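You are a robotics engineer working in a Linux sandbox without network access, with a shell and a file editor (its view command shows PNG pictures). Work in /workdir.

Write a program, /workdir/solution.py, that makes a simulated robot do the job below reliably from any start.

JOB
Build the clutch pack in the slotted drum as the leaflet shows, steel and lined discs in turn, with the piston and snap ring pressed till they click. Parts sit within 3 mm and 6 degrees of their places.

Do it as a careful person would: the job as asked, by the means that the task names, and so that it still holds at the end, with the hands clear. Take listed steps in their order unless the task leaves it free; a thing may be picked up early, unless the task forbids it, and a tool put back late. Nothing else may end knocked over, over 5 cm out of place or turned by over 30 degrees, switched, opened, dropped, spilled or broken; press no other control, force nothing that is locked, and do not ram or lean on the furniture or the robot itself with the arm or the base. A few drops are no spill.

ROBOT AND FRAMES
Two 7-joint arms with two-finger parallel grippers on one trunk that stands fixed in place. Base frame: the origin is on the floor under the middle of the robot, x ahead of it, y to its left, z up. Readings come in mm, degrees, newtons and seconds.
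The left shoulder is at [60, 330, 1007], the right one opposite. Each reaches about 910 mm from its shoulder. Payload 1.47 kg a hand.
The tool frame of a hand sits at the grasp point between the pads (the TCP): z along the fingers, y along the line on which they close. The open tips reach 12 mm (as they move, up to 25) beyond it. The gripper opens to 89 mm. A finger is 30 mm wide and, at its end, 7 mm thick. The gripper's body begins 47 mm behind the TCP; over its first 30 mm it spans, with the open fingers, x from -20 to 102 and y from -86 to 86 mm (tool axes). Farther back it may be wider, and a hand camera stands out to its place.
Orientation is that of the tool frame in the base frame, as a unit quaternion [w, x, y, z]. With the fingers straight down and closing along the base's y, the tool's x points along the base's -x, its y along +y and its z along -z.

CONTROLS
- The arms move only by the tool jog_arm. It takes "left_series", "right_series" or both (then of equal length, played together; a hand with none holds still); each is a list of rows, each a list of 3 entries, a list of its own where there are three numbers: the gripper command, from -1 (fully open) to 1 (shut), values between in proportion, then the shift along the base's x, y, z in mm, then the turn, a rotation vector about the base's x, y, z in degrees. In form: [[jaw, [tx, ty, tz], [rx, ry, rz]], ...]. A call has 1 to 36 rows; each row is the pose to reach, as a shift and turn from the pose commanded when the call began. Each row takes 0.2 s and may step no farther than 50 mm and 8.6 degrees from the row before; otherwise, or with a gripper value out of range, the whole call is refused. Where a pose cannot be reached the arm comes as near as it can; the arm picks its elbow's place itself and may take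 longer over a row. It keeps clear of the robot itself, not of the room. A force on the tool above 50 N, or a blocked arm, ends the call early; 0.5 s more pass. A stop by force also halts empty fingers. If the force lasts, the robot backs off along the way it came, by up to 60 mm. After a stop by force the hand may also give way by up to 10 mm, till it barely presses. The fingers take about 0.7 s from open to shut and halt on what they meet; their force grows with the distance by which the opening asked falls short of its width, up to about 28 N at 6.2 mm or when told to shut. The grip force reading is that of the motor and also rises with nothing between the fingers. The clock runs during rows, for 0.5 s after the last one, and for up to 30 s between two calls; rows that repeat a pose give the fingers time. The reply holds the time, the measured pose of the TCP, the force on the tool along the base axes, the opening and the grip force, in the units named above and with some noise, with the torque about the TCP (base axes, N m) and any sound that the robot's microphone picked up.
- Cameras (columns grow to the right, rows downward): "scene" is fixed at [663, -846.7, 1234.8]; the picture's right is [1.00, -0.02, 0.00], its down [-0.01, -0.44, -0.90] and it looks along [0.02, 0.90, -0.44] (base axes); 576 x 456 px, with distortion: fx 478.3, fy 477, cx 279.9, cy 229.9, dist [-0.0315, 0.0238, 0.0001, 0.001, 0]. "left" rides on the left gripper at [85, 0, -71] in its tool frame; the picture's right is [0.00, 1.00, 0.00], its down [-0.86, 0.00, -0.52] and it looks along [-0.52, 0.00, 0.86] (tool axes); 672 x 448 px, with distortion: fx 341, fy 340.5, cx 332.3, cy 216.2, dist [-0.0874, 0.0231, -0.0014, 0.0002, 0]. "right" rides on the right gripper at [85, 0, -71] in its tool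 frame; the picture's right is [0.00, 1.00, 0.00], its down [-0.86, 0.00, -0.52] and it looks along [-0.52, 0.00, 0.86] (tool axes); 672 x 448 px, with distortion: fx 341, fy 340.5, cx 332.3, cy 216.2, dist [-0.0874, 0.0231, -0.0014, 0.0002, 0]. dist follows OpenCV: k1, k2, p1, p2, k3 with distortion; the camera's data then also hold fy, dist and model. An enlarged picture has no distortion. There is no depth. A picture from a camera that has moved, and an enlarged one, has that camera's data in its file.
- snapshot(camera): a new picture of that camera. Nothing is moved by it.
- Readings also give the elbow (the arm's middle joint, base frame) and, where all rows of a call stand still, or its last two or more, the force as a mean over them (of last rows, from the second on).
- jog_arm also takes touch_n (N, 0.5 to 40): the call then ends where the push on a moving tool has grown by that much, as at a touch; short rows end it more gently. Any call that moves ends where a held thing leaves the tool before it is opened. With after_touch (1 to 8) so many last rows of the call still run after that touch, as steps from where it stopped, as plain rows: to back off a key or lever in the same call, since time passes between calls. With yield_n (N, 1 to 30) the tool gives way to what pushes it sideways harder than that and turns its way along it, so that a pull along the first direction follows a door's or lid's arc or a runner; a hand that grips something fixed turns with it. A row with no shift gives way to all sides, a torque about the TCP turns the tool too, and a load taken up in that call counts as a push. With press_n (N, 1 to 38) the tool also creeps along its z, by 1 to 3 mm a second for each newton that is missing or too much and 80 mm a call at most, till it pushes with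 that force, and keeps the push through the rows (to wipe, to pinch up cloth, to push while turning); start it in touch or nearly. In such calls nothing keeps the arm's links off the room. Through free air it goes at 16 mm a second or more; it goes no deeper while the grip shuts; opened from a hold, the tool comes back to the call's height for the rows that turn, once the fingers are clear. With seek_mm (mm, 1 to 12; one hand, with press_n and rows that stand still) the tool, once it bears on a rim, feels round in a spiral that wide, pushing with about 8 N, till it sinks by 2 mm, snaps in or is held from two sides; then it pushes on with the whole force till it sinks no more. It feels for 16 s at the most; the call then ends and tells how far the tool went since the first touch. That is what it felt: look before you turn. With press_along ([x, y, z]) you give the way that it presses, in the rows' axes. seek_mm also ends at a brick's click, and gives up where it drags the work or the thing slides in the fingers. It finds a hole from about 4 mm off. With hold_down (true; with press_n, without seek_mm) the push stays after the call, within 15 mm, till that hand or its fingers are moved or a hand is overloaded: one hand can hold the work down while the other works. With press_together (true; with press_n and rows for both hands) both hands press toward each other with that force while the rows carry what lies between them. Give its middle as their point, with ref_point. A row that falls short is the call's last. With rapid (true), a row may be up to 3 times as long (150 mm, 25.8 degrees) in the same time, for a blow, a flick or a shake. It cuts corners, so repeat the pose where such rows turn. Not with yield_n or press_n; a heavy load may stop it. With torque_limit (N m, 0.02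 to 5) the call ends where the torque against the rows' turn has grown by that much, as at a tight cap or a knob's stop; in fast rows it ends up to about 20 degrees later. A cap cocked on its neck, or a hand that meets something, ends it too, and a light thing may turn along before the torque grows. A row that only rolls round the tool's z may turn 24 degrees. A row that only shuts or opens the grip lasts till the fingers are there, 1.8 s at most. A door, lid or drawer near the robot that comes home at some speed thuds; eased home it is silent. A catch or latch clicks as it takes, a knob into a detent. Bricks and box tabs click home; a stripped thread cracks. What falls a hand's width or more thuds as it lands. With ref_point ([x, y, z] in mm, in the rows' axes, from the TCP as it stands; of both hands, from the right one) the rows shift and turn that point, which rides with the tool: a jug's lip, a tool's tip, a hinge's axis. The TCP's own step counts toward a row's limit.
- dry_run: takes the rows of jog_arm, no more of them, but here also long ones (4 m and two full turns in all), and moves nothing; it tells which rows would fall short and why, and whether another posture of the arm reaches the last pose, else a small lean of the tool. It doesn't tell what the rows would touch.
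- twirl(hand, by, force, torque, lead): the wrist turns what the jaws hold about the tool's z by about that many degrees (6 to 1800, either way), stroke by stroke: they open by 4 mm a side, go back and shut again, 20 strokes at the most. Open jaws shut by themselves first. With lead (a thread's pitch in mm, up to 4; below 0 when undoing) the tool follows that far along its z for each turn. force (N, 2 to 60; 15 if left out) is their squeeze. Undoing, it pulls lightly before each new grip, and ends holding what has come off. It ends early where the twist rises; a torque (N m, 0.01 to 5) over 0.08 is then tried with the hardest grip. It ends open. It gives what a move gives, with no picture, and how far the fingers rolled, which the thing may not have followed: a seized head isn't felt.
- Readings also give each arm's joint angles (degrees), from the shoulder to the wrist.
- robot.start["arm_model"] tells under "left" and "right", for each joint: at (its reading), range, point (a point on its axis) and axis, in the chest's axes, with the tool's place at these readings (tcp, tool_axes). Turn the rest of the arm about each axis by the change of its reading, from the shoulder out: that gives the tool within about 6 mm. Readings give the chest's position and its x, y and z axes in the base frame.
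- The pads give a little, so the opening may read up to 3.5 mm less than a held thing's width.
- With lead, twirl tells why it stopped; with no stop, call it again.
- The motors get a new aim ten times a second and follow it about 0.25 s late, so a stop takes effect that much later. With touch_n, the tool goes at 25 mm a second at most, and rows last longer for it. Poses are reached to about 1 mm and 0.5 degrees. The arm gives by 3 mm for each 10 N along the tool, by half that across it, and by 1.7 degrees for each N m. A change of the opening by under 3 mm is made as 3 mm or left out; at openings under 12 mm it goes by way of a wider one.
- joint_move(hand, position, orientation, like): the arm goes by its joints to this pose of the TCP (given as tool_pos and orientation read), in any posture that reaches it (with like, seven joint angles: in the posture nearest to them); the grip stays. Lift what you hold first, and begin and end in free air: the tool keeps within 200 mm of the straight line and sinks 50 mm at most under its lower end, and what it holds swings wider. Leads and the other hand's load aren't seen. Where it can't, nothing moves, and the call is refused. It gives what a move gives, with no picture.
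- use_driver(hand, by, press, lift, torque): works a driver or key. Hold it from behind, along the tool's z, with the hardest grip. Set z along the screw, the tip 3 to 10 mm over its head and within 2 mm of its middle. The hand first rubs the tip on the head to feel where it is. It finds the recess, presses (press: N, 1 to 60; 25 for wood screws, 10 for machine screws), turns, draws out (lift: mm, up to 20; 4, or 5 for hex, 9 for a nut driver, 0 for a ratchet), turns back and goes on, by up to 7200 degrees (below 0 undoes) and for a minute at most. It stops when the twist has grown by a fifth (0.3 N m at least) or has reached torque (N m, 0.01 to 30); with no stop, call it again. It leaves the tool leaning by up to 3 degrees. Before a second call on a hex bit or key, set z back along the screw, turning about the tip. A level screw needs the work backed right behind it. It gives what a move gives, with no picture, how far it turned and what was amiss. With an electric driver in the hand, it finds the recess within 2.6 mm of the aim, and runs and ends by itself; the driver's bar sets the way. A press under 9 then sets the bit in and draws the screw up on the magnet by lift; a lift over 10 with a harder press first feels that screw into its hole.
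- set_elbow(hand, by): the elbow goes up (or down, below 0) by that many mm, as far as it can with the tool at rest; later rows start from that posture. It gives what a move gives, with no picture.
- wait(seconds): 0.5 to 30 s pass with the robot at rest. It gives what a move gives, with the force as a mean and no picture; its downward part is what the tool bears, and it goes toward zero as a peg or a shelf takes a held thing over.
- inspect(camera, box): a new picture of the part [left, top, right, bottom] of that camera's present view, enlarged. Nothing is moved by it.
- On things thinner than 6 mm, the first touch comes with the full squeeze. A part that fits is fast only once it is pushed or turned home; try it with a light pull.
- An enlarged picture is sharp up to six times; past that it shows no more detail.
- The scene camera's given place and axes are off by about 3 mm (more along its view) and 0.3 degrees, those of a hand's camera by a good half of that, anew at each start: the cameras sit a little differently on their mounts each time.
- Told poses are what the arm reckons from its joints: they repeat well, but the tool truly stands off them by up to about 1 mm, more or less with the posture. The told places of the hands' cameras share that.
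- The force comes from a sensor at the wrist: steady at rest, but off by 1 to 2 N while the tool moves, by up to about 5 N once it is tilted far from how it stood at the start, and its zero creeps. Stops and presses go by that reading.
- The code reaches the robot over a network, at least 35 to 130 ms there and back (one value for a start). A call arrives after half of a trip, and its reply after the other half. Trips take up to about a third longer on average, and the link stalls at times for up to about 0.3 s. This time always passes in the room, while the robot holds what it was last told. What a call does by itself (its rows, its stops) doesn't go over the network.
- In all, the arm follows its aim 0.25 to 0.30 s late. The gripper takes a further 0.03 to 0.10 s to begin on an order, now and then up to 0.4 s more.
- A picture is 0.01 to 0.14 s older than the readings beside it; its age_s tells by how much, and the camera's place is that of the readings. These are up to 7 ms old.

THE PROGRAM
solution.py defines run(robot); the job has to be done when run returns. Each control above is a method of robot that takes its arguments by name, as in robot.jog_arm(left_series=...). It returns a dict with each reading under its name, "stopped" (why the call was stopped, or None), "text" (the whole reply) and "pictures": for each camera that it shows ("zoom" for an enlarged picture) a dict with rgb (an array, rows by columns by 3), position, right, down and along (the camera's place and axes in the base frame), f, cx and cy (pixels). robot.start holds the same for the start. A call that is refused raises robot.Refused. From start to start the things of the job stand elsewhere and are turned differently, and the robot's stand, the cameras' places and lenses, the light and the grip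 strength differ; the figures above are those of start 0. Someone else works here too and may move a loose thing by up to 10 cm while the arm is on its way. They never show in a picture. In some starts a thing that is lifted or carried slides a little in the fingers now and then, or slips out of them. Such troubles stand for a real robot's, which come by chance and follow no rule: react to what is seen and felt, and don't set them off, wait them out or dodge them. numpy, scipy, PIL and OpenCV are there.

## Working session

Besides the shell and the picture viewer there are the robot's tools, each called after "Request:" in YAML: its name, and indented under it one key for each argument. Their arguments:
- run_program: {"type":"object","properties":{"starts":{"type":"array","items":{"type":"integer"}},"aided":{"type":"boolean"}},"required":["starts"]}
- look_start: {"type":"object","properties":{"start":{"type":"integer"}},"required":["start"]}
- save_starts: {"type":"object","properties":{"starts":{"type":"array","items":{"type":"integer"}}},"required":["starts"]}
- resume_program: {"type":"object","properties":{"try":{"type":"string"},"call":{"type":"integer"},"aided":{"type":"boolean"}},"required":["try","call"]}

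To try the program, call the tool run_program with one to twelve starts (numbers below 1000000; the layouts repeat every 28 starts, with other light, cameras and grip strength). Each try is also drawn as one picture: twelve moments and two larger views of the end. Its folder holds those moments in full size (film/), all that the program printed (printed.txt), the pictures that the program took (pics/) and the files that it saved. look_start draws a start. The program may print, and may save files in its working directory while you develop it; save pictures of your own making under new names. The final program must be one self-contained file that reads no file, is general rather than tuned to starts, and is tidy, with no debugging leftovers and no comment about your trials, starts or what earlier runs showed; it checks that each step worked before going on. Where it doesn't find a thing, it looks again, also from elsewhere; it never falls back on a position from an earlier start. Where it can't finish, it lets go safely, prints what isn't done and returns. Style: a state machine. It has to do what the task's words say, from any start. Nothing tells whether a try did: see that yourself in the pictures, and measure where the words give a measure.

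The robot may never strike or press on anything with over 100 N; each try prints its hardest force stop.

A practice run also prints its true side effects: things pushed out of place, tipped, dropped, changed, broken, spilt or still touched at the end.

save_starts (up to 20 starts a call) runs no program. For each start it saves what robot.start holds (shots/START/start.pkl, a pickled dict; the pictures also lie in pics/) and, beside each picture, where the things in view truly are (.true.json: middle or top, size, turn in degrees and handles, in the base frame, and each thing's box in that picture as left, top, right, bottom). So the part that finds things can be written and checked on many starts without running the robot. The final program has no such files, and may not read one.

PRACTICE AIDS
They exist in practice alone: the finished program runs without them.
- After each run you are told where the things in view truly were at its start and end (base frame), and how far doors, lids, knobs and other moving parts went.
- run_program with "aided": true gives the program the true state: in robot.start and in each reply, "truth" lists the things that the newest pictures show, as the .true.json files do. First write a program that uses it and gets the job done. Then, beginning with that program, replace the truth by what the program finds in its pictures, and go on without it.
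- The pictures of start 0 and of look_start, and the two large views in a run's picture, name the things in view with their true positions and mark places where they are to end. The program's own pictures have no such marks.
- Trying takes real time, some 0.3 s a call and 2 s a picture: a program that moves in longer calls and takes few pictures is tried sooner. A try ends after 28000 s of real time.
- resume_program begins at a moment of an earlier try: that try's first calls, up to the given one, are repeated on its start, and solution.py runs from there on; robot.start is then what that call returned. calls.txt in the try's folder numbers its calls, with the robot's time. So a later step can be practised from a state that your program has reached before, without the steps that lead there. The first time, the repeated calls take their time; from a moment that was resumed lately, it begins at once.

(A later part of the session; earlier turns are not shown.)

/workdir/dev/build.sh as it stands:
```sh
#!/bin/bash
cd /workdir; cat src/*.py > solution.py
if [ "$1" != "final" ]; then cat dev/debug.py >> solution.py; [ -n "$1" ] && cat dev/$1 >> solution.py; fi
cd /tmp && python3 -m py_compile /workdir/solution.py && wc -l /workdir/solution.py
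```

Request:
run_program:
  starts: [26,27,300,301,302,303,304,305,306,307,308,309]

```text
start 26: the program ran to its end; ended at 909 s after 666 calls; force stops 0; side effects: none; picture: runs/060_start26/film.png
truly, at the start (base frame, mm): return spring pack middle [587.0, -25.0, 766.0], turned -90.0 degrees; needle thrust race middle [590.0, -92.0, 764.0], turned -90.0 degrees; lugged steel disc middle [620.0, 100.0, 763.0], turned -57.0 degrees; lined disc middle [647.0, -188.0, 763.0], turned -86.0 degrees; lugged steel disc middle [765.0, 94.0, 763.0], turned -68.0 degrees; lined disc middle [759.0, -192.0, 763.0], turned -96.0 degrees; lugged steel disc middle [603.0, 229.0, 763.0], turned -51.0 degrees; lined disc middle [621.0, -329.0, 763.0], turned -89.0 degrees; lugged steel disc middle [755.0, 230.0, 763.0], turned -62.0 degrees; lined disc middle [748.0, -369.0, 762.0], turned -102.0 degrees; thick backing disc middle [609.0, 370.0, 764.0], turned -62.0 degrees; splined hub middle [618.0, -321.0, 781.0], turned -119.0 degrees; apply piston middle [753.0, 303.0, 772.0], turned -108.0 degrees; snap ring middle [616.0, -435.0, 760.0], turned -89.0 degrees; slotted drum middle [745.0, -50.0, 791.0], turned -90.0 degrees
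truly, at the end (base frame, mm): return spring pack middle [745.0, -50.0, 789.0], turned -96.0 degrees; lugged steel disc middle [745.0, -51.0, 803.0], turned -93.0 degrees; lined disc middle [745.0, -51.0, 805.0], turned -123.0 degrees; lugged steel disc middle [745.0, -50.0, 798.0], turned -92.0 degrees; lined disc middle [745.0, -51.0, 801.0], turned -93.0 degrees; lugged steel disc middle [745.0, -51.0, 813.0], turned -93.0 degrees; lined disc middle [745.0, -51.0, 815.0], turned -63.0 degrees; lugged steel disc middle [745.0, -51.0, 808.0], turned -93.0 degrees; lined disc middle [745.0, -51.0, 810.0], turned -63.0 degrees; thick backing disc middle [745.0, -51.0, 818.0], turned -93.0 degrees; splined hub middle [745.0, -51.0, 814.0], turned -92.0 degrees; apply piston middle [745.0, -50.0, 788.0], turned -140.0 degrees; snap ring middle [745.0, -50.0, 822.0], turned -93.0 degrees
Step 1: the piston is in.
Step 2: the spring pack is in.
Step 3: the thrust race is in.
Step 4: the steel disc is in.
Step 5: the lined disc is in.
Step 6: the steel disc is in.
Step 7: the lined disc is in.
Step 8: the steel disc is in.
Step 9: the lined disc is in.
Step 10: the steel disc is in.
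Step 11: the lined disc is in.
Step 12: the backing disc is in.
Step 13: the hub is in.
Step 14: the snap ring is in.
The clutch pack is built.

start 27: the program ran to its end; ended at 946 s after 687 calls; force stops 0; side effects: none; picture: runs/060_start27/film.png
truly, at the start (base frame, mm): return spring pack middle [591.0, -129.0, 766.0], turned -94.0 degrees; needle thrust race middle [590.0, -192.0, 764.0], turned -90.0 degrees; lugged steel disc middle [620.0, 0.0, 763.0], turned -57.0 degrees; lined disc middle [618.0, -302.0, 763.0], turned -91.0 degrees; lugged steel disc middle [754.0, -21.0, 763.0], turned -67.0 degrees; lined disc middle [753.0, -289.0, 763.0], turned -96.0 degrees; lugged steel disc middle [620.0, 130.0, 763.0], turned -54.0 degrees; lined disc middle [627.0, -412.0, 763.0], turned -86.0 degrees; lugged steel disc middle [755.0, 130.0, 763.0], turned -62.0 degrees; lined disc middle [750.0, -457.0, 763.0], turned -100.0 degrees; thick backing disc middle [620.0, 260.0, 764.0], turned -60.0 degrees; splined hub middle [664.0, -633.0, 769.0], turned -114.0 degrees; apply piston middle [759.0, 352.0, 761.0], turned -9.0 degrees; snap ring middle [612.0, -540.0, 762.0], turned -87.0 degrees
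truly, at the end (base frame, mm): return spring pack middle [745.0, -151.0, 789.0], turned -96.0 degrees; needle thrust race middle [745.0, -150.0, 796.0], turned -148.0 degrees; lugged steel disc middle [745.0, -150.0, 803.0], turned -30.0 degrees; lined disc middle [745.0, -151.0, 805.0], turned -90.0 degrees; lugged steel disc middle [745.0, -150.0, 798.0], turned -89.0 degrees; lined disc middle [745.0, -150.0, 801.0], turned -90.0 degrees; lugged steel disc middle [745.0, -150.0, 813.0], turned -90.0 degrees; lined disc middle [745.0, -151.0, 810.0], turned -60.0 degrees; lugged steel disc middle [745.0, -150.0, 808.0], turned -90.0 degrees; lined disc middle [745.0, -151.0, 815.0], turned -90.0 degrees; thick backing disc middle [745.0, -150.0, 818.0], turned -91.0 degrees; splined hub middle [745.0, -150.0, 814.0], turned -60.0 degrees; apply piston middle [745.0, -150.0, 788.0], turned -59.0 degrees; snap ring middle [745.0, -150.0, 822.0], turned -92.0 degrees; slotted drum middle [745.0, -150.0, 791.0], turned -90.0 degrees
Step 1: the piston is in.
Step 2: the spring pack is in.
Step 3: the thrust race is in.
Step 4: the steel disc is in.
Step 5: the lined disc is in.
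Step 6: the steel disc is in.
Step 7: the lined disc is in.
Step 8: the steel disc is in.
Step 9: the lined disc is in.
Step 10: the steel disc is in.
Step 11: the lined disc is in.
Step 12: the backing disc is in.
Step 13: the hub is in.
Step 14: the snap ring is in.
The clutch pack is built.

start 300: the program ran to its end; ended at 781 s after 522 calls; force stops 1, the hardest at 50 N; side effects: none; picture: runs/060_start300/film.png
truly, at the start (base frame, mm): return spring pack middle [590.0, 38.0, 766.0], turned -90.0 degrees; needle thrust race middle [590.0, -42.0, 764.0], turned -90.0 degrees; lugged steel disc middle [620.0, 150.0, 763.0], turned -57.0 degrees; lined disc middle [625.0, -164.0, 763.0], turned -86.0 degrees; lugged steel disc middle [755.0, 138.0, 763.0], turned -81.0 degrees; lined disc middle [751.0, -153.0, 763.0], turned -104.0 degrees; lugged steel disc middle [620.0, 280.0, 763.0], turned -54.0 degrees; lined disc middle [620.0, -280.0, 763.0], turned -84.0 degrees; lugged steel disc middle [755.0, 280.0, 763.0], turned -62.0 degrees; lined disc middle [755.0, -281.0, 763.0], turned -102.0 degrees; thick backing disc middle [639.0, 415.0, 764.0], turned -66.0 degrees; splined hub middle [603.0, -162.0, 781.0], turned 113.0 degrees; apply piston middle [639.0, 203.0, 773.0], turned -6.0 degrees; snap ring middle [621.0, -409.0, 763.0], turned -88.0 degrees
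truly, at the end (base frame, mm): return spring pack middle [745.0, 0.0, 789.0], turned -89.0 degrees; needle thrust race middle [745.0, -1.0, 796.0], turned -32.0 degrees; lugged steel disc middle [620.0, 149.0, 763.0], turned -57.0 degrees; lined disc middle [610.0, -160.0, 763.0], turned -89.0 degrees; lugged steel disc middle [745.0, 0.0, 798.0], turned -90.0 degrees; lined disc middle [746.0, -1.0, 801.0], turned -90.0 degrees; lugged steel disc middle [620.0, 280.0, 763.0], turned -54.0 degrees; lined disc middle [620.0, -280.0, 763.0], turned -84.0 degrees; lugged steel disc middle [745.0, 0.0, 803.0], turned -90.0 degrees; lined disc middle [755.0, -281.0, 763.0], turned -102.0 degrees; thick backing disc middle [639.0, 415.0, 764.0], turned -66.0 degrees; splined hub middle [534.0, -172.0, 766.0], turned 143.0 degrees; apply piston middle [745.0, 0.0, 788.0], turned -16.0 degrees; snap ring middle [621.0, -409.0, 763.0], turned -88.0 degrees
Step 1: the piston is in.
Step 2: the spring pack is in.
Step 3: the thrust race is in.
Step 4: the steel disc is in.
Step 5: the lined disc is in.
Step 6: the steel disc is in.
Not done: lined disc, steel disc, lined disc, steel disc, lined disc, backing disc, hub, snap ring.

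start 301: the program ran to its end; ended at 860 s after 645 calls; force stops 0; side effects: none; picture: runs/060_start301/film.png
truly, at the start (base frame, mm): return spring pack middle [590.0, -12.0, 766.0], turned -90.0 degrees; needle thrust race middle [590.0, -92.0, 764.0], turned -90.0 degrees; lugged steel disc middle [605.0, 101.0, 763.0], turned -63.0 degrees; lined disc middle [647.0, -193.0, 763.0], turned -93.0 degrees; lugged steel disc middle [771.0, 102.0, 763.0], turned -70.0 degrees; lined disc middle [760.0, -213.0, 763.0], turned -95.0 degrees; lugged steel disc middle [620.0, 230.0, 763.0], turned -54.0 degrees; lined disc middle [627.0, -332.0, 763.0], turned -85.0 degrees; lugged steel disc middle [757.0, 238.0, 763.0], turned -67.0 degrees; lined disc middle [758.0, -340.0, 763.0], turned -86.0 degrees; thick backing disc middle [602.0, 366.0, 764.0], turned -53.0 degrees; splined hub middle [609.0, -431.0, 780.0], turned -2.0 degrees; apply piston middle [743.0, 399.0, 771.0], turned -172.0 degrees; snap ring middle [639.0, -464.0, 765.0], turned -90.0 degrees; slotted drum middle [745.0, -50.0, 791.0], turned -90.0 degrees
truly, at the end (base frame, mm): return spring pack middle [746.0, -50.0, 789.0], turned -92.0 degrees; needle thrust race middle [745.0, -51.0, 796.0], turned -146.0 degrees; lugged steel disc middle [745.0, -50.0, 803.0], turned -90.0 degrees; lined disc middle [745.0, -50.0, 805.0], turned -149.0 degrees; lugged steel disc middle [745.0, -50.0, 798.0], turned -90.0 degrees; lined disc middle [745.0, -50.0, 801.0], turned -90.0 degrees; lugged steel disc middle [745.0, -50.0, 813.0], turned -90.0 degrees; lined disc middle [745.0, -51.0, 815.0], turned -60.0 degrees; lugged steel disc middle [745.0, -51.0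, 808.0], turned -90.0 degrees; lined disc middle [745.0, -51.0, 810.0], turned -60.0 degrees; thick backing disc middle [745.0, -51.0, 818.0], turned -30.0 degrees; splined hub middle [745.0, -51.0, 814.0], turned 30.0 degrees; apply piston middle [745.0, -50.0, 788.0], turned 148.0 degrees; snap ring middle [745.0, -50.0, 822.0], turned -91.0 degrees
Step 1: the piston is in.
Step 2: the spring pack is in.
Step 3: the thrust race is in.
Step 4: the steel disc is in.
Step 5: the lined disc is in.
Step 6: the steel disc is in.
Step 7: the lined disc is in.
Step 8: the steel disc is in.
Step 9: the lined disc is in.
Step 10: the steel disc is in.
Step 11: the lined disc is in.
Step 12: the backing disc is in.
Step 13: the hub is in.
Step 14: the snap ring is in.
The clutch pack is built.

start 302: the program ran to its end; ended at 851 s after 644 calls; force stops 0; side effects: none; picture: runs/060_start302/film.png
truly, at the start (base frame, mm): return spring pack middle [590.0, -12.0, 766.0], turned -90.0 degrees; needle thrust race middle [590.0, -92.0, 764.0], turned -90.0 degrees; lugged steel disc middle [620.0, 100.0, 763.0], turned -57.0 degrees; lined disc middle [613.0, -203.0, 763.0], turned -85.0 degrees; lugged steel disc middle [755.0, 100.0, 763.0], turned -65.0 degrees; lined disc middle [727.0, -213.0, 763.0], turned -94.0 degrees; lugged steel disc middle [619.0, 230.0, 763.0], turned -54.0 degrees; lined disc middle [646.0, -337.0, 763.0], turned -91.0 degrees; lugged steel disc middle [755.0, 230.0, 763.0], turned -62.0 degrees; lined disc middle [753.0, -337.0, 763.0], turned -86.0 degrees; thick backing disc middle [603.0, 379.0, 762.0], turned -58.0 degrees; splined hub middle [842.0, -146.0, 766.0], turned -180.0 degrees; apply piston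 middle [680.0, 218.0, 773.0], turned -152.0 degrees; snap ring middle [628.0, -469.0, 763.0], turned -89.0 degrees
truly, at the end (base frame, mm): return spring pack middle [745.0, -49.0, 789.0], turned -92.0 degrees; needle thrust race middle [745.0, -50.0, 796.0], turned -148.0 degrees; lugged steel disc middle [745.0, -50.0, 803.0], turned -90.0 degrees; lined disc middle [745.0, -50.0, 805.0], turned -60.0 degrees; lugged steel disc middle [745.0, -50.0, 798.0], turned -91.0 degrees; lined disc middle [744.0, -50.0, 801.0], turned -150.0 degrees; lugged steel disc middle [744.0, -50.0, 813.0], turned -90.0 degrees; lined disc middle [745.0, -50.0, 815.0], turned -150.0 degrees; lugged steel disc middle [745.0, -50.0, 808.0], turned -90.0 degrees; lined disc middle [745.0, -50.0, 810.0], turned -59.0 degrees; thick backing disc middle [745.0, -50.0, 818.0], turned -30.0 degrees; splined hub middle [745.0, -50.0, 814.0], turned -179.0 degrees; apply piston middle [745.0, -50.0, 788.0], turned -171.0 degrees; snap ring middle [745.0, -50.0, 822.0], turned -90.0 degrees
Step 1: the piston is in.
Step 2: the spring pack is in.
Step 3: the thrust race is in.
Step 4: the steel disc is in.
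Step 5: the lined disc is in.
Step 6: the steel disc is in.
Step 7: the lined disc is in.
Step 8: the steel disc is in.
Step 9: the lined disc is in.
Step 10: the steel disc is in.
Step 11: the lined disc is in.
Step 12: the backing disc is in.
Step 13: the hub is in.
Step 14: the snap ring is in.
The clutch pack is built.

start 303: the program ran to its end; ended at 888 s after 659 calls; force stops 0; side effects: none; picture: runs/060_start303/film.png
truly, at the start (base frame, mm): return spring pack middle [590.0, -12.0, 766.0], turned -90.0 degrees; needle thrust race middle [588.0, -81.0, 764.0], turned -93.0 degrees; lugged steel disc middle [620.0, 100.0, 763.0], turned -57.0 degrees; lined disc middle [620.0, -200.0, 763.0], turned -87.0 degrees; lugged steel disc middle [755.0, 100.0, 763.0], turned -65.0 degrees; lined disc middle [750.0, -196.0, 763.0], turned -98.0 degrees; lugged steel disc middle [620.0, 230.0, 763.0], turned -54.0 degrees; lined disc middle [620.0, -329.0, 763.0], turned -85.0 degrees; lugged steel disc middle [755.0, 230.0, 763.0], turned -62.0 degrees; lined disc middle [753.0, -349.0, 763.0], turned -89.0 degrees; thick backing disc middle [602.0, 363.0, 764.0], turned -64.0 degrees; splined hub middle [591.0, -386.0, 777.0], turned 178.0 degrees; apply piston middle [772.0, 375.0, 771.0], turned -58.0 degrees; snap ring middle [620.0, -460.0, 763.0], turned -90.0 degrees; slotted drum middle [745.0, -50.0, 791.0], turned -90.0 degrees
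truly, at the end (base frame, mm): return spring pack middle [746.0, -50.0, 789.0], turned -92.0 degrees; needle thrust race middle [745.0, -50.0, 796.0], turned -148.0 degrees; lugged steel disc middle [745.0, -51.0, 803.0], turned -91.0 degrees; lined disc middle [745.0, -51.0, 805.0], turned -90.0 degrees; lugged steel disc middle [745.0, -51.0, 798.0], turned -91.0 degrees; lined disc middle [745.0, -50.0, 801.0], turned -90.0 degrees; lugged steel disc middle [745.0, -50.0, 813.0], turned -90.0 degrees; lined disc middle [745.0, -50.0, 815.0], turned -60.0 degrees; lugged steel disc middle [746.0, -50.0, 808.0], turned -90.0 degrees; lined disc middle [745.0, -50.0, 810.0], turned -60.0 degrees; thick backing disc middle [745.0, -50.0, 818.0], turned -90.0 degrees; splined hub middle [745.0, -51.0, 814.0], turned -150.0 degrees; apply piston middle [745.0, -50.0, 788.0], turned -88.0 degrees; snap ring middle [745.0, -50.0, 822.0], turned -91.0 degrees
Step 1: the piston is in.
Step 2: the spring pack is in.
Step 3: the thrust race is in.
Step 4: the steel disc is in.
Step 5: the lined disc is in.
Step 6: the steel disc is in.
Step 7: the lined disc is in.
Step 8: the steel disc is in.
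Step 9: the lined disc is in.
Step 10: the steel disc is in.
Step 11: the lined disc is in.
Step 12: the backing disc is in.
Step 13: the hub is in.
Step 14: the snap ring is in.
The clutch pack is built.

start 304: the program ran to its end; ended at 896 s after 676 calls; force stops 0; side effects: none; picture: runs/060_start304/film.png
truly, at the start (base frame, mm): return spring pack middle [590.0, -12.0, 766.0], turned -90.0 degrees; needle thrust race middle [590.0, -92.0, 764.0], turned -90.0 degrees; lugged steel disc middle [620.0, 100.0, 763.0], turned -57.0 degrees; lined disc middle [619.0, -194.0, 763.0], turned -82.0 degrees; lugged steel disc middle [755.0, 100.0, 763.0], turned -65.0 degrees; lined disc middle [732.0, -205.0, 763.0], turned -96.0 degrees; lugged steel disc middle [620.0, 230.0, 763.0], turned -54.0 degrees; lined disc middle [619.0, -312.0, 763.0], turned -86.0 degrees; lugged steel disc middle [769.0, 234.0, 763.0], turned -62.0 degrees; lined disc middle [756.0, -319.0, 765.0], turned -93.0 degrees; thick backing disc middle [603.0, 372.0, 764.0], turned -61.0 degrees; splined hub middle [710.0, -358.0, 777.0], turned 90.0 degrees; apply piston middle [607.0, 215.0, 773.0], turned -39.0 degrees; snap ring middle [620.0, -463.0, 763.0], turned -101.0 degrees
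truly, at the end (base frame, mm): return spring pack middle [745.0, -51.0, 789.0], turned -90.0 degrees; needle thrust race middle [745.0, -50.0, 796.0], turned -151.0 degrees; lugged steel disc middle [745.0, -50.0, 803.0], turned -90.0 degrees; lined disc middle [744.0, -50.0, 805.0], turned -89.0 degrees; lugged steel disc middle [745.0, -50.0, 798.0], turned -90.0 degrees; lined disc middle [744.0, -50.0, 801.0], turned -120.0 degrees; lugged steel disc middle [744.0, -50.0, 813.0], turned -90.0 degrees; lined disc middle [744.0, -50.0, 810.0], turned -60.0 degrees; lugged steel disc middle [744.0, -50.0, 808.0], turned -90.0 degrees; lined disc middle [744.0, -50.0, 815.0], turned -89.0 degrees; thick backing disc middle [744.0, -50.0, 818.0], turned -89.0 degrees; splined hub middle [744.0, -50.0, 814.0], turned 120.0 degrees; apply piston middle [745.0, -50.0, 788.0], turned -50.0 degrees; snap ring middle [745.0, -50.0, 822.0], turned -88.0 degrees
Step 1: the piston is in.
Step 2: the spring pack is in.
Step 3: the thrust race is in.
Step 4: the steel disc is in.
Step 5: the lined disc is in.
Step 6: the steel disc is in.
Step 7: the lined disc is in.
Step 8: the steel disc is in.
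Step 9: the lined disc is in.
Step 10: the steel disc is in.
Step 11: the lined disc is in.
Step 12: the backing disc is in.
Step 13: the hub is in.
Step 14: the snap ring is in.
The clutch pack is built.

start 305: the program ran to its end; ended at 824 s after 637 calls; force stops 0; side effects: none; picture: runs/060_start305/film.png
truly, at the start (base frame, mm): return spring pack middle [590.0, -62.0, 766.0], turned -90.0 degrees; needle thrust race middle [590.0, -142.0, 764.0], turned -90.0 degrees; lugged steel disc middle [620.0, 50.0, 763.0], turned -57.0 degrees; lined disc middle [620.0, -250.0, 763.0], turned -87.0 degrees; lugged steel disc middle [755.0, 45.0, 763.0], turned -69.0 degrees; lined disc middle [750.0, -262.0, 763.0], turned -99.0 degrees; lugged steel disc middle [620.0, 180.0, 763.0], turned -54.0 degrees; lined disc middle [613.0, -360.0, 763.0], turned -85.0 degrees; lugged steel disc middle [755.0, 180.0, 763.0], turned -62.0 degrees; lined disc middle [758.0, -381.0, 763.0], turned -90.0 degrees; thick backing disc middle [607.0, 316.0, 764.0], turned -63.0 degrees; splined hub middle [630.0, -476.0, 781.0], turned -67.0 degrees; apply piston middle [712.0, 109.0, 772.0], turned 63.0 degrees; snap ring middle [620.0, -510.0, 763.0], turned -90.0 degrees
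truly, at the end (base frame, mm): lugged steel disc middle [745.0, -100.0, 803.0], turned -90.0 degrees; lined disc middle [745.0, -100.0, 805.0], turned -90.0 degrees; lugged steel disc middle [745.0, -100.0, 798.0], turned -90.0 degrees; lined disc middle [745.0, -100.0, 801.0], turned -90.0 degrees; lugged steel disc middle [745.0, -100.0, 813.0], turned -90.0 degrees; lined disc middle [745.0, -100.0, 815.0], turned -60.0 degrees; lugged steel disc middle [744.0, -100.0, 808.0], turned -90.0 degrees; lined disc middle [745.0, -100.0, 810.0], turned -60.0 degrees; thick backing disc middle [746.0, -100.0, 818.0], turned -90.0 degrees; splined hub middle [745.0, -100.0, 814.0], turned -30.0 degrees; apply piston middle [745.0, -100.0, 788.0], turned 62.0 degrees; snap ring middle [745.0, -100.0, 822.0], turned -90.0 degrees; slotted drum middle [745.0, -100.0, 791.0], turned -90.0 degrees
Step 1: the piston is in.
Step 2: the spring pack is in.
Step 3: the thrust race is in.
Step 4: the steel disc is in.
Step 5: the lined disc is in.
Step 6: the steel disc is in.
Step 7: the lined disc is in.
Step 8: the steel disc is in.
Step 9: the lined disc is in.
Step 10: the steel disc is in.
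Step 11: the lined disc is in.
Step 12: the backing disc is in.
Step 13: the hub is in.
Step 14: the snap ring is in.
The clutch pack is built.

start 306: the program ran to its end; ended at 963 s after 714 calls; force stops 0; side effects: none; picture: runs/060_start306/film.png
truly, at the start (base frame, mm): return spring pack middle [587.0, -25.0, 766.0], turned -90.0 degrees; needle thrust race middle [590.0, -92.0, 764.0], turned -90.0 degrees; lugged steel disc middle [620.0, 100.0, 763.0], turned -57.0 degrees; lined disc middle [646.0, -188.0, 763.0], turned -87.0 degrees; lugged steel disc middle [765.0, 94.0, 763.0], turned -68.0 degrees; lined disc middle [759.0, -192.0, 763.0], turned -96.0 degrees; lugged steel disc middle [603.0, 228.0, 763.0], turned -51.0 degrees; lined disc middle [621.0, -329.0, 763.0], turned -89.0 degrees; lugged steel disc middle [755.0, 230.0, 763.0], turned -62.0 degrees; lined disc middle [748.0, -369.0, 762.0], turned -102.0 degrees; thick backing disc middle [609.0, 370.0, 764.0], turned -62.0 degrees; splined hub middle [618.0, -322.0, 781.0], turned -119.0 degrees; apply piston middle [753.0, 303.0, 772.0], turned -108.0 degrees; snap ring middle [616.0, -435.0, 760.0], turned -89.0 degrees
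truly, at the end (base frame, mm): return spring pack middle [745.0, -50.0, 789.0], turned -91.0 degrees; needle thrust race middle [745.0, -50.0, 796.0], turned -147.0 degrees; lugged steel disc middle [745.0, -49.0, 803.0], turned -90.0 degrees; lined disc middle [745.0, -49.0, 805.0], turned -120.0 degrees; lugged steel disc middle [745.0, -50.0, 798.0], turned -89.0 degrees; lined disc middle [744.0, -49.0, 801.0], turned -89.0 degrees; lugged steel disc middle [745.0, -50.0, 813.0], turned -90.0 degrees; lined disc middle [744.0, -50.0, 815.0], turned -59.0 degrees; lugged steel disc middle [745.0, -49.0, 808.0], turned -90.0 degrees; lined disc middle [745.0, -49.0, 810.0], turned -59.0 degrees; thick backing disc middle [745.0, -50.0, 818.0], turned -90.0 degrees; splined hub middle [744.0, -50.0, 814.0], turned -90.0 degrees; apply piston middle [745.0, -50.0, 788.0], turned -137.0 degrees; snap ring middle [745.0, -49.0, 822.0], turned -90.0 degrees
Step 1: the piston is in.
Step 2: the spring pack is in.
Step 3: the thrust race is in.
Step 4: the steel disc is in.
Step 5: the lined disc is in.
Step 6: the steel disc is in.
Step 7: the lined disc is in.
Step 8: the steel disc is in.
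Step 9: the lined disc is in.
Step 10: the steel disc is in.
Step 11: the lined disc is in.
Step 12: the backing disc is in.
Step 13: the hub is in.
Step 14: the snap ring is in.
The clutch pack is built.

start 307: the program ran to its end; ended at 962 s after 705 calls; force stops 0; side effects: none; picture: runs/060_start307/film.png
truly, at the start (base frame, mm): return spring pack middle [591.0, -129.0, 766.0], turned -94.0 degrees; needle thrust race middle [590.0, -192.0, 764.0], turned -90.0 degrees; lugged steel disc middle [620.0, 0.0, 763.0], turned -57.0 degrees; lined disc middle [618.0, -302.0, 763.0], turned -91.0 degrees; lugged steel disc middle [754.0, -21.0, 763.0], turned -67.0 degrees; lined disc middle [753.0, -289.0, 763.0], turned -96.0 degrees; lugged steel disc middle [620.0, 130.0, 763.0], turned -54.0 degrees; lined disc middle [627.0, -412.0, 763.0], turned -86.0 degrees; lugged steel disc middle [755.0, 130.0, 763.0], turned -62.0 degrees; lined disc middle [750.0, -457.0, 763.0], turned -100.0 degrees; thick backing disc middle [620.0, 260.0, 764.0], turned -60.0 degrees; splined hub middle [664.0, -633.0, 769.0], turned -114.0 degrees; apply piston middle [759.0, 352.0, 761.0], turned -9.0 degrees; snap ring middle [612.0, -540.0, 762.0], turned -87.0 degrees; slotted drum middle [745.0, -150.0, 791.0], turned -90.0 degrees
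truly, at the end (base frame, mm): return spring pack middle [744.0, -151.0, 789.0], turned -89.0 degrees; needle thrust race middle [745.0, -150.0, 796.0], turned -146.0 degrees; lugged steel disc middle [745.0, -150.0, 803.0], turned -30.0 degrees; lined disc middle [745.0, -150.0, 805.0], turned -90.0 degrees; lugged steel disc middle [745.0, -150.0, 798.0], turned -30.0 degrees; lined disc middle [745.0, -150.0, 801.0], turned -90.0 degrees; lugged steel disc middle [745.0, -150.0, 813.0], turned -90.0 degrees; lined disc middle [745.0, -150.0, 810.0], turned -60.0 degrees; lugged steel disc middle [745.0, -150.0, 808.0], turned -90.0 degrees; lined disc middle [745.0, -150.0, 815.0], turned -89.0 degrees; thick backing disc middle [744.0, -151.0, 818.0], turned -90.0 degrees; splined hub middle [745.0, -150.0, 814.0], turned -58.0 degrees; apply piston middle [745.0, -150.0, 788.0], turned -59.0 degrees; snap ring middle [745.0, -150.0, 822.0], turned -91.0 degrees; slotted drum middle [745.0, -150.0, 791.0], turned -90.0 degrees
Step 1: the piston is in.
Step 2: the spring pack is in.
Step 3: the thrust race is in.
Step 4: the steel disc is in.
Step 5: the lined disc is in.
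Step 6: the steel disc is in.
Step 7: the lined disc is in.
Step 8: the steel disc is in.
Step 9: the lined disc is in.
Step 10: the steel disc is in.
Step 11: the lined disc is in.
Step 12: the backing disc is in.
Step 13: the hub is in.
Step 14: the snap ring is in.
The clutch pack is built.

start 308: the program ran to its end; ended at 944 s after 676 calls; force stops 0; side effects: none; picture: runs/060_start308/film.png
truly, at the start (base frame, mm): return spring pack middle [591.0, 77.0, 766.0], turned -91.0 degrees; needle thrust race middle [590.0, 8.0, 764.0], turned -90.0 degrees; lugged steel disc middle [606.0, 198.0, 763.0], turned -65.0 degrees; lined disc middle [643.0, -90.0, 763.0], turned -87.0 degrees; lugged steel disc middle [765.0, 189.0, 763.0], turned -65.0 degrees; lined disc middle [759.0, -99.0, 763.0], turned -100.0 degrees; lugged steel disc middle [620.0, 330.0, 763.0], turned -54.0 degrees; lined disc middle [644.0, -202.0, 760.0], turned -85.0 degrees; lugged steel disc middle [755.0, 330.0, 763.0], turned -62.0 degrees; lined disc middle [755.0, -230.0, 763.0], turned -92.0 degrees; thick backing disc middle [599.0, 470.0, 764.0], turned -57.0 degrees; splined hub middle [677.0, -329.0, 776.0], turned 40.0 degrees; apply piston middle [713.0, 430.0, 769.0], turned -125.0 degrees; snap ring middle [620.0, -360.0, 767.0], turned -89.0 degrees
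truly, at the end (base frame, mm): return spring pack middle [745.0, 50.0, 789.0], turned -92.0 degrees; needle thrust race middle [745.0, 49.0, 796.0], turned -34.0 degrees; lugged steel disc middle [744.0, 49.0, 803.0], turned -90.0 degrees; lined disc middle [745.0, 50.0, 805.0], turned -29.0 degrees; lugged steel disc middle [745.0, 49.0, 798.0], turned -90.0 degrees; lined disc middle [745.0, 49.0, 801.0], turned -90.0 degrees; lugged steel disc middle [745.0, 50.0, 813.0], turned -90.0 degrees; lined disc middle [745.0, 50.0, 810.0], turned -30.0 degrees; lugged steel disc middle [744.0, 50.0, 808.0], turned -90.0 degrees; lined disc middle [745.0, 50.0, 815.0], turned -90.0 degrees; thick backing disc middle [745.0, 50.0, 818.0], turned -150.0 degrees; splined hub middle [745.0, 49.0, 814.0], turned 60.0 degrees; apply piston middle [745.0, 50.0, 788.0], turned -165.0 degrees; snap ring middle [745.0, 50.0, 822.0], turned -92.0 degrees
Step 1: the piston is in.
Step 2: the spring pack is in.
Step 3: the thrust race is in.
Step 4: the steel disc is in.
Step 5: the lined disc is in.
Step 6: the steel disc is in.
Step 7: the lined disc is in.
Step 8: the steel disc is in.
Step 9: the lined disc is in.
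Step 10: the steel disc is in.
Step 11: the lined disc is in.
Step 12: the backing disc is in.
Step 13: the hub is in.
Step 14: the snap ring is in.
The clutch pack is built.

start 309: the program ran to its end; ended at 855 s after 629 calls; force stops 0; side effects: none; picture: runs/060_start309/film.png
truly, at the start (base frame, mm): return spring pack middle [590.0, 88.0, 766.0], turned -90.0 degrees; needle thrust race middle [590.0, 8.0, 764.0], turned -90.0 degrees; lugged steel disc middle [620.0, 200.0, 763.0], turned -57.0 degrees; lined disc middle [627.0, -90.0, 763.0], turned -91.0 degrees; lugged steel disc middle [765.0, 185.0, 763.0], turned -62.0 degrees; lined disc middle [753.0, -120.0, 763.0], turned -93.0 degrees; lugged steel disc middle [619.0, 330.0, 770.0], turned -55.0 degrees; lined disc middle [619.0, -204.0, 763.0], turned -88.0 degrees; lugged steel disc middle [755.0, 330.0, 763.0], turned -62.0 degrees; lined disc middle [752.0, -241.0, 763.0], turned -96.0 degrees; thick backing disc middle [602.0, 477.0, 762.0], turned -58.0 degrees; splined hub middle [750.0, -393.0, 778.0], turned 28.0 degrees; apply piston middle [576.0, 328.0, 770.0], turned 151.0 degrees; snap ring middle [617.0, -323.0, 760.0], turned -91.0 degrees
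truly, at the end (base frame, mm): return spring pack middle [745.0, 50.0, 789.0], turned -90.0 degrees; needle thrust race middle [745.0, 49.0, 796.0], turned -33.0 degrees; lugged steel disc middle [745.0, 50.0, 803.0], turned -91.0 degrees; lined disc middle [745.0, 50.0, 805.0], turned -91.0 degrees; lugged steel disc middle [745.0, 50.0, 798.0], turned -91.0 degrees; lined disc middle [745.0, 50.0, 801.0], turned -91.0 degrees; lugged steel disc middle [745.0, 50.0, 813.0], turned -91.0 degrees; lined disc middle [745.0, 50.0, 810.0], turned -91.0 degrees; lugged steel disc middle [745.0, 50.0, 808.0], turned -90.0 degrees; lined disc middle [745.0, 50.0, 815.0], turned -90.0 degrees; thick backing disc middle [745.0, 50.0, 818.0], turned -149.0 degrees; splined hub middle [745.0, 50.0, 814.0], turned 59.0 degrees; apply piston middle [745.0, 50.0, 788.0], turned 121.0 degrees; snap ring middle [745.0, 50.0, 822.0], turned -90.0 degrees
Step 1: the piston is in.
Step 2: the spring pack is in.
Step 3: the thrust race is in.
Step 4: the steel disc is in.
Step 5: the lined disc is in.
Step 6: the steel disc is in.
Step 7: the lined disc is in.
Step 8: the steel disc is in.
Step 9: the lined disc is in.
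Step 10: the steel disc is in.
Step 11: the lined disc is in.
Step 12: the backing disc is in.
Step 13: the hub is in.
Step 14: the snap ring is in.
The clutch pack is built.
```

View /workdir/runs/060_start300/film.png

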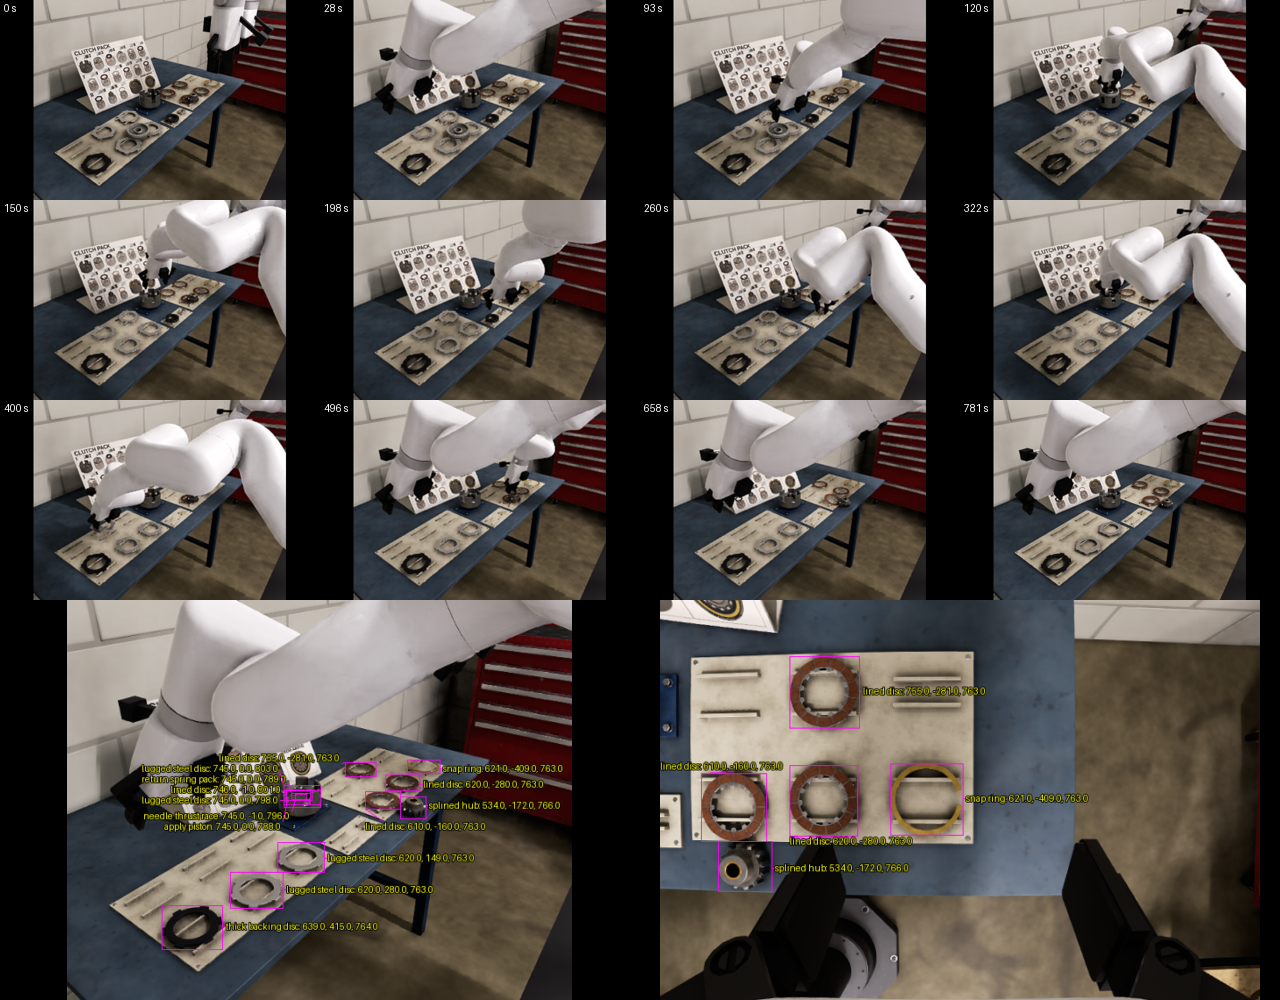

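```bash
cd /workdir; ls runs/060_start300; wc -l runs/060_start300/calls.txt; sed -n '270,420p' runs/060_start300/calls.txt | cut -c1-200
```

```text
calls.txt
film
film.png
pics
printed.txt
solution.py
522 runs/060_start300/calls.txt
270 365.9 s jog_arm
271 366.7 s jog_arm
272 367.5 s jog_arm
273 368.2 s jog_arm
274 369.0 s jog_arm
275 369.8 s jog_arm
276 370.6 s jog_arm
277 371.4 s jog_arm
278 372.2 s jog_arm
279 373.7 s jog_arm
280 375.7 s jog_arm
281 376.9 s jog_arm
282 376.9 s inspect
283 378.7 s jog_arm
284 378.8 s inspect
285 384.7 s jog_arm
286 387.7 s jog_arm
287 387.7 s inspect
288 389.3 s jog_arm
289 389.4 s inspect
290 394.1 s jog_arm
291 394.2 s inspect
292 395.2 s jog_arm
293 397.0 s jog_arm
294 398.0 s jog_arm
295 399.8 s jog_arm
296 399.8 s inspect
297 404.7 s jog_arm
298 404.7 s inspect
299 405.8 s jog_arm
300 407.6 s jog_arm
301 408.4 s jog_arm
302 409.1 s jog_arm
303 409.9 s jog_arm
304 410.7 s jog_arm
305 411.5 s jog_arm
306 412.3 s jog_arm
307 413.1 s jog_arm
308 413.9 s jog_arm
309 414.6 s jog_arm
310 415.4 s jog_arm
311 416.2 s jog_arm
312 417.0 s jog_arm
313 417.8 s jog_arm
314 418.6 s jog_arm
315 419.4 s jog_arm
316 420.2 s jog_arm
317 421.1 s jog_arm
318 422.9 s jog_arm
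319 424.1 s jog_arm
320 424.1 s inspect
321 426.0 s jog_arm
322 426.0 s inspect
323 430.6 s jog_arm
324 434.0 s jog_arm
325 434.1 s inspect
326 435.6 s jog_arm
327 435.7 s inspect
328 438.4 s jog_arm
329 438.4 s inspect
330 439.4 s jog_arm
331 440.3 s jog_arm
332 441.3 s jog_arm
333 442.2 s jog_arm
334 443.2 s jog_arm
335 445.3 s jog_arm
336 445.4 s inspect
337 447.0 s jog_arm
338 447.0 s inspect
339 450.6 s jog_arm
340 450.6 s inspect
341 453.0 s jog_arm
342 453.0 s inspect
343 455.4 s jog_arm
344 455.4 s inspect
345 457.9 s jog_arm
346 457.9 s inspect
347 460.1 s jog_arm
348 463.9 s jog_arm
349 463.9 s inspect
350 466.3 s jog_arm
351 466.4 s inspect
352 468.8 s jog_arm
353 468.8 s inspect
354 471.2 s jog_arm
355 471.2 s inspect
356 473.5 s jog_arm
357 491.7 s jog_arm
358 491.8 s inspect
359 493.4 s jog_arm
360 493.4 s inspect
361 496.4 s jog_arm
362 496.4 s inspect
363 498.1 s jog_arm
364 500.7 s jog_arm
365 501.7 s jog_arm
366 502.7 s jog_arm
367 505.9 s jog_arm
368 506.0 s inspect
369 507.6 s jog_arm
370 507.6 s inspect
371 511.0 s jog_arm
372 511.1 s inspect
373 513.5 s jog_arm
374 513.5 s inspect
375 515.9 s jog_arm
376 516.0 s inspect
377 518.4 s jog_arm
378 518.4 s inspect
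379 520.8 s jog_arm
380 524.6 s jog_arm
381 524.6 s inspect
382 527.0 s jog_arm
383 527.0 s inspect
384 529.5 s jog_arm
385 529.5 s inspect
386 531.9 s jog_arm
387 531.9 s inspect
388 534.3 s jog_arm
389 554.8 s jog_arm
390 554.8 s inspect
391 556.4 s jog_arm
392 556.5 s inspect
393 559.1 s jog_arm
394 559.1 s inspect
395 560.1 s jog_arm
396 561.9 s jog_arm
397 562.9 s jog_arm
398 564.7 s jog_arm
399 564.7 s inspect
400 567.1 s jog_arm
401 568.1 s jog_arm
402 569.1 s jog_arm
403 571.8 s jog_arm
404 571.8 s inspect
405 573.4 s jog_arm
406 573.5 s inspect
407 576.6 s jog_arm
408 576.6 s inspect
409 577.6 s jog_arm
410 579.4 s jog_arm
411 580.4 s jog_arm
412 582.2 s jog_arm
413 582.2 s inspect
414 584.5 s jog_arm
415 585.7 s jog_arm
416 586.7 s jog_arm
417 595.6 s jog_arm
418 595.6 s inspect
419 597.2 s jog_arm
420 597.3 s inspect
```

```bash
cd /workdir; cat dev/v1.py; cat dev/resume.py; ls runs/060_start300/pics | head -5; ls runs/060_start300/pics | grep -c png; cat runs/060_start300/printed.txt
```

```text
exec(open('/workdir/dev/off.py').read())
run=sys.argv[1]
vs = sorted(int(os.path.basename(f)[1:5]) for f in glob.glob(f'/workdir/runs/{run}/v*.pkl'))
sel=[v for v in vs if int(sys.argv[2])<=v<=int(sys.argv[3])]
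print(sel)
if len(sys.argv)>4: sel=[int(a) for a in sys.argv[4:]]
ims=[]
for n in sel[:12]:
    im=np.ascontiguousarray((255*(lv(run,n).rgb/255.)**0.8).astype(np.uint8)); cv2.putText(im,str(n),(5,25),0,.9,(255,0,0),2); ims.append(im)
save(ims,cols=3,h=380)
"""resume.py RUN:CALL[:state] ... [extra.py]"""
import sys,pickle,subprocess
out=[];extra=''
for a in sys.argv[1:]:
    if a.endswith('.py'): extra=open('/workdir/dev/'+a).read(); continue
    run,call,*name=a.split(':')
    S=pickle.load(open(f'/workdir/runs/{run}/states.pkl','rb'))
    out.append([s for s in S if s[0]==int(call) and (not name or s[1]==name[0])][0]); print(out[-1][:2])
open('/workdir/dev/_r.py','w').write(f'RESUME = {out!r}\n'+extra)
subprocess.run(['bash','/workdir/dev/build.sh','_r.py'])
000_left.json
000_left.png
000_right.json
000_right.png
000_scene.json
127
Step 1: the piston is in.
Step 2: the spring pack is in.
Step 3: the thrust race is in.
Step 4: the steel disc is in.
Step 5: the lined disc is in.
Step 6: the steel disc is in.
Not done: lined disc, steel disc, lined disc, steel disc, lined disc, backing disc, hub, snap ring.
```

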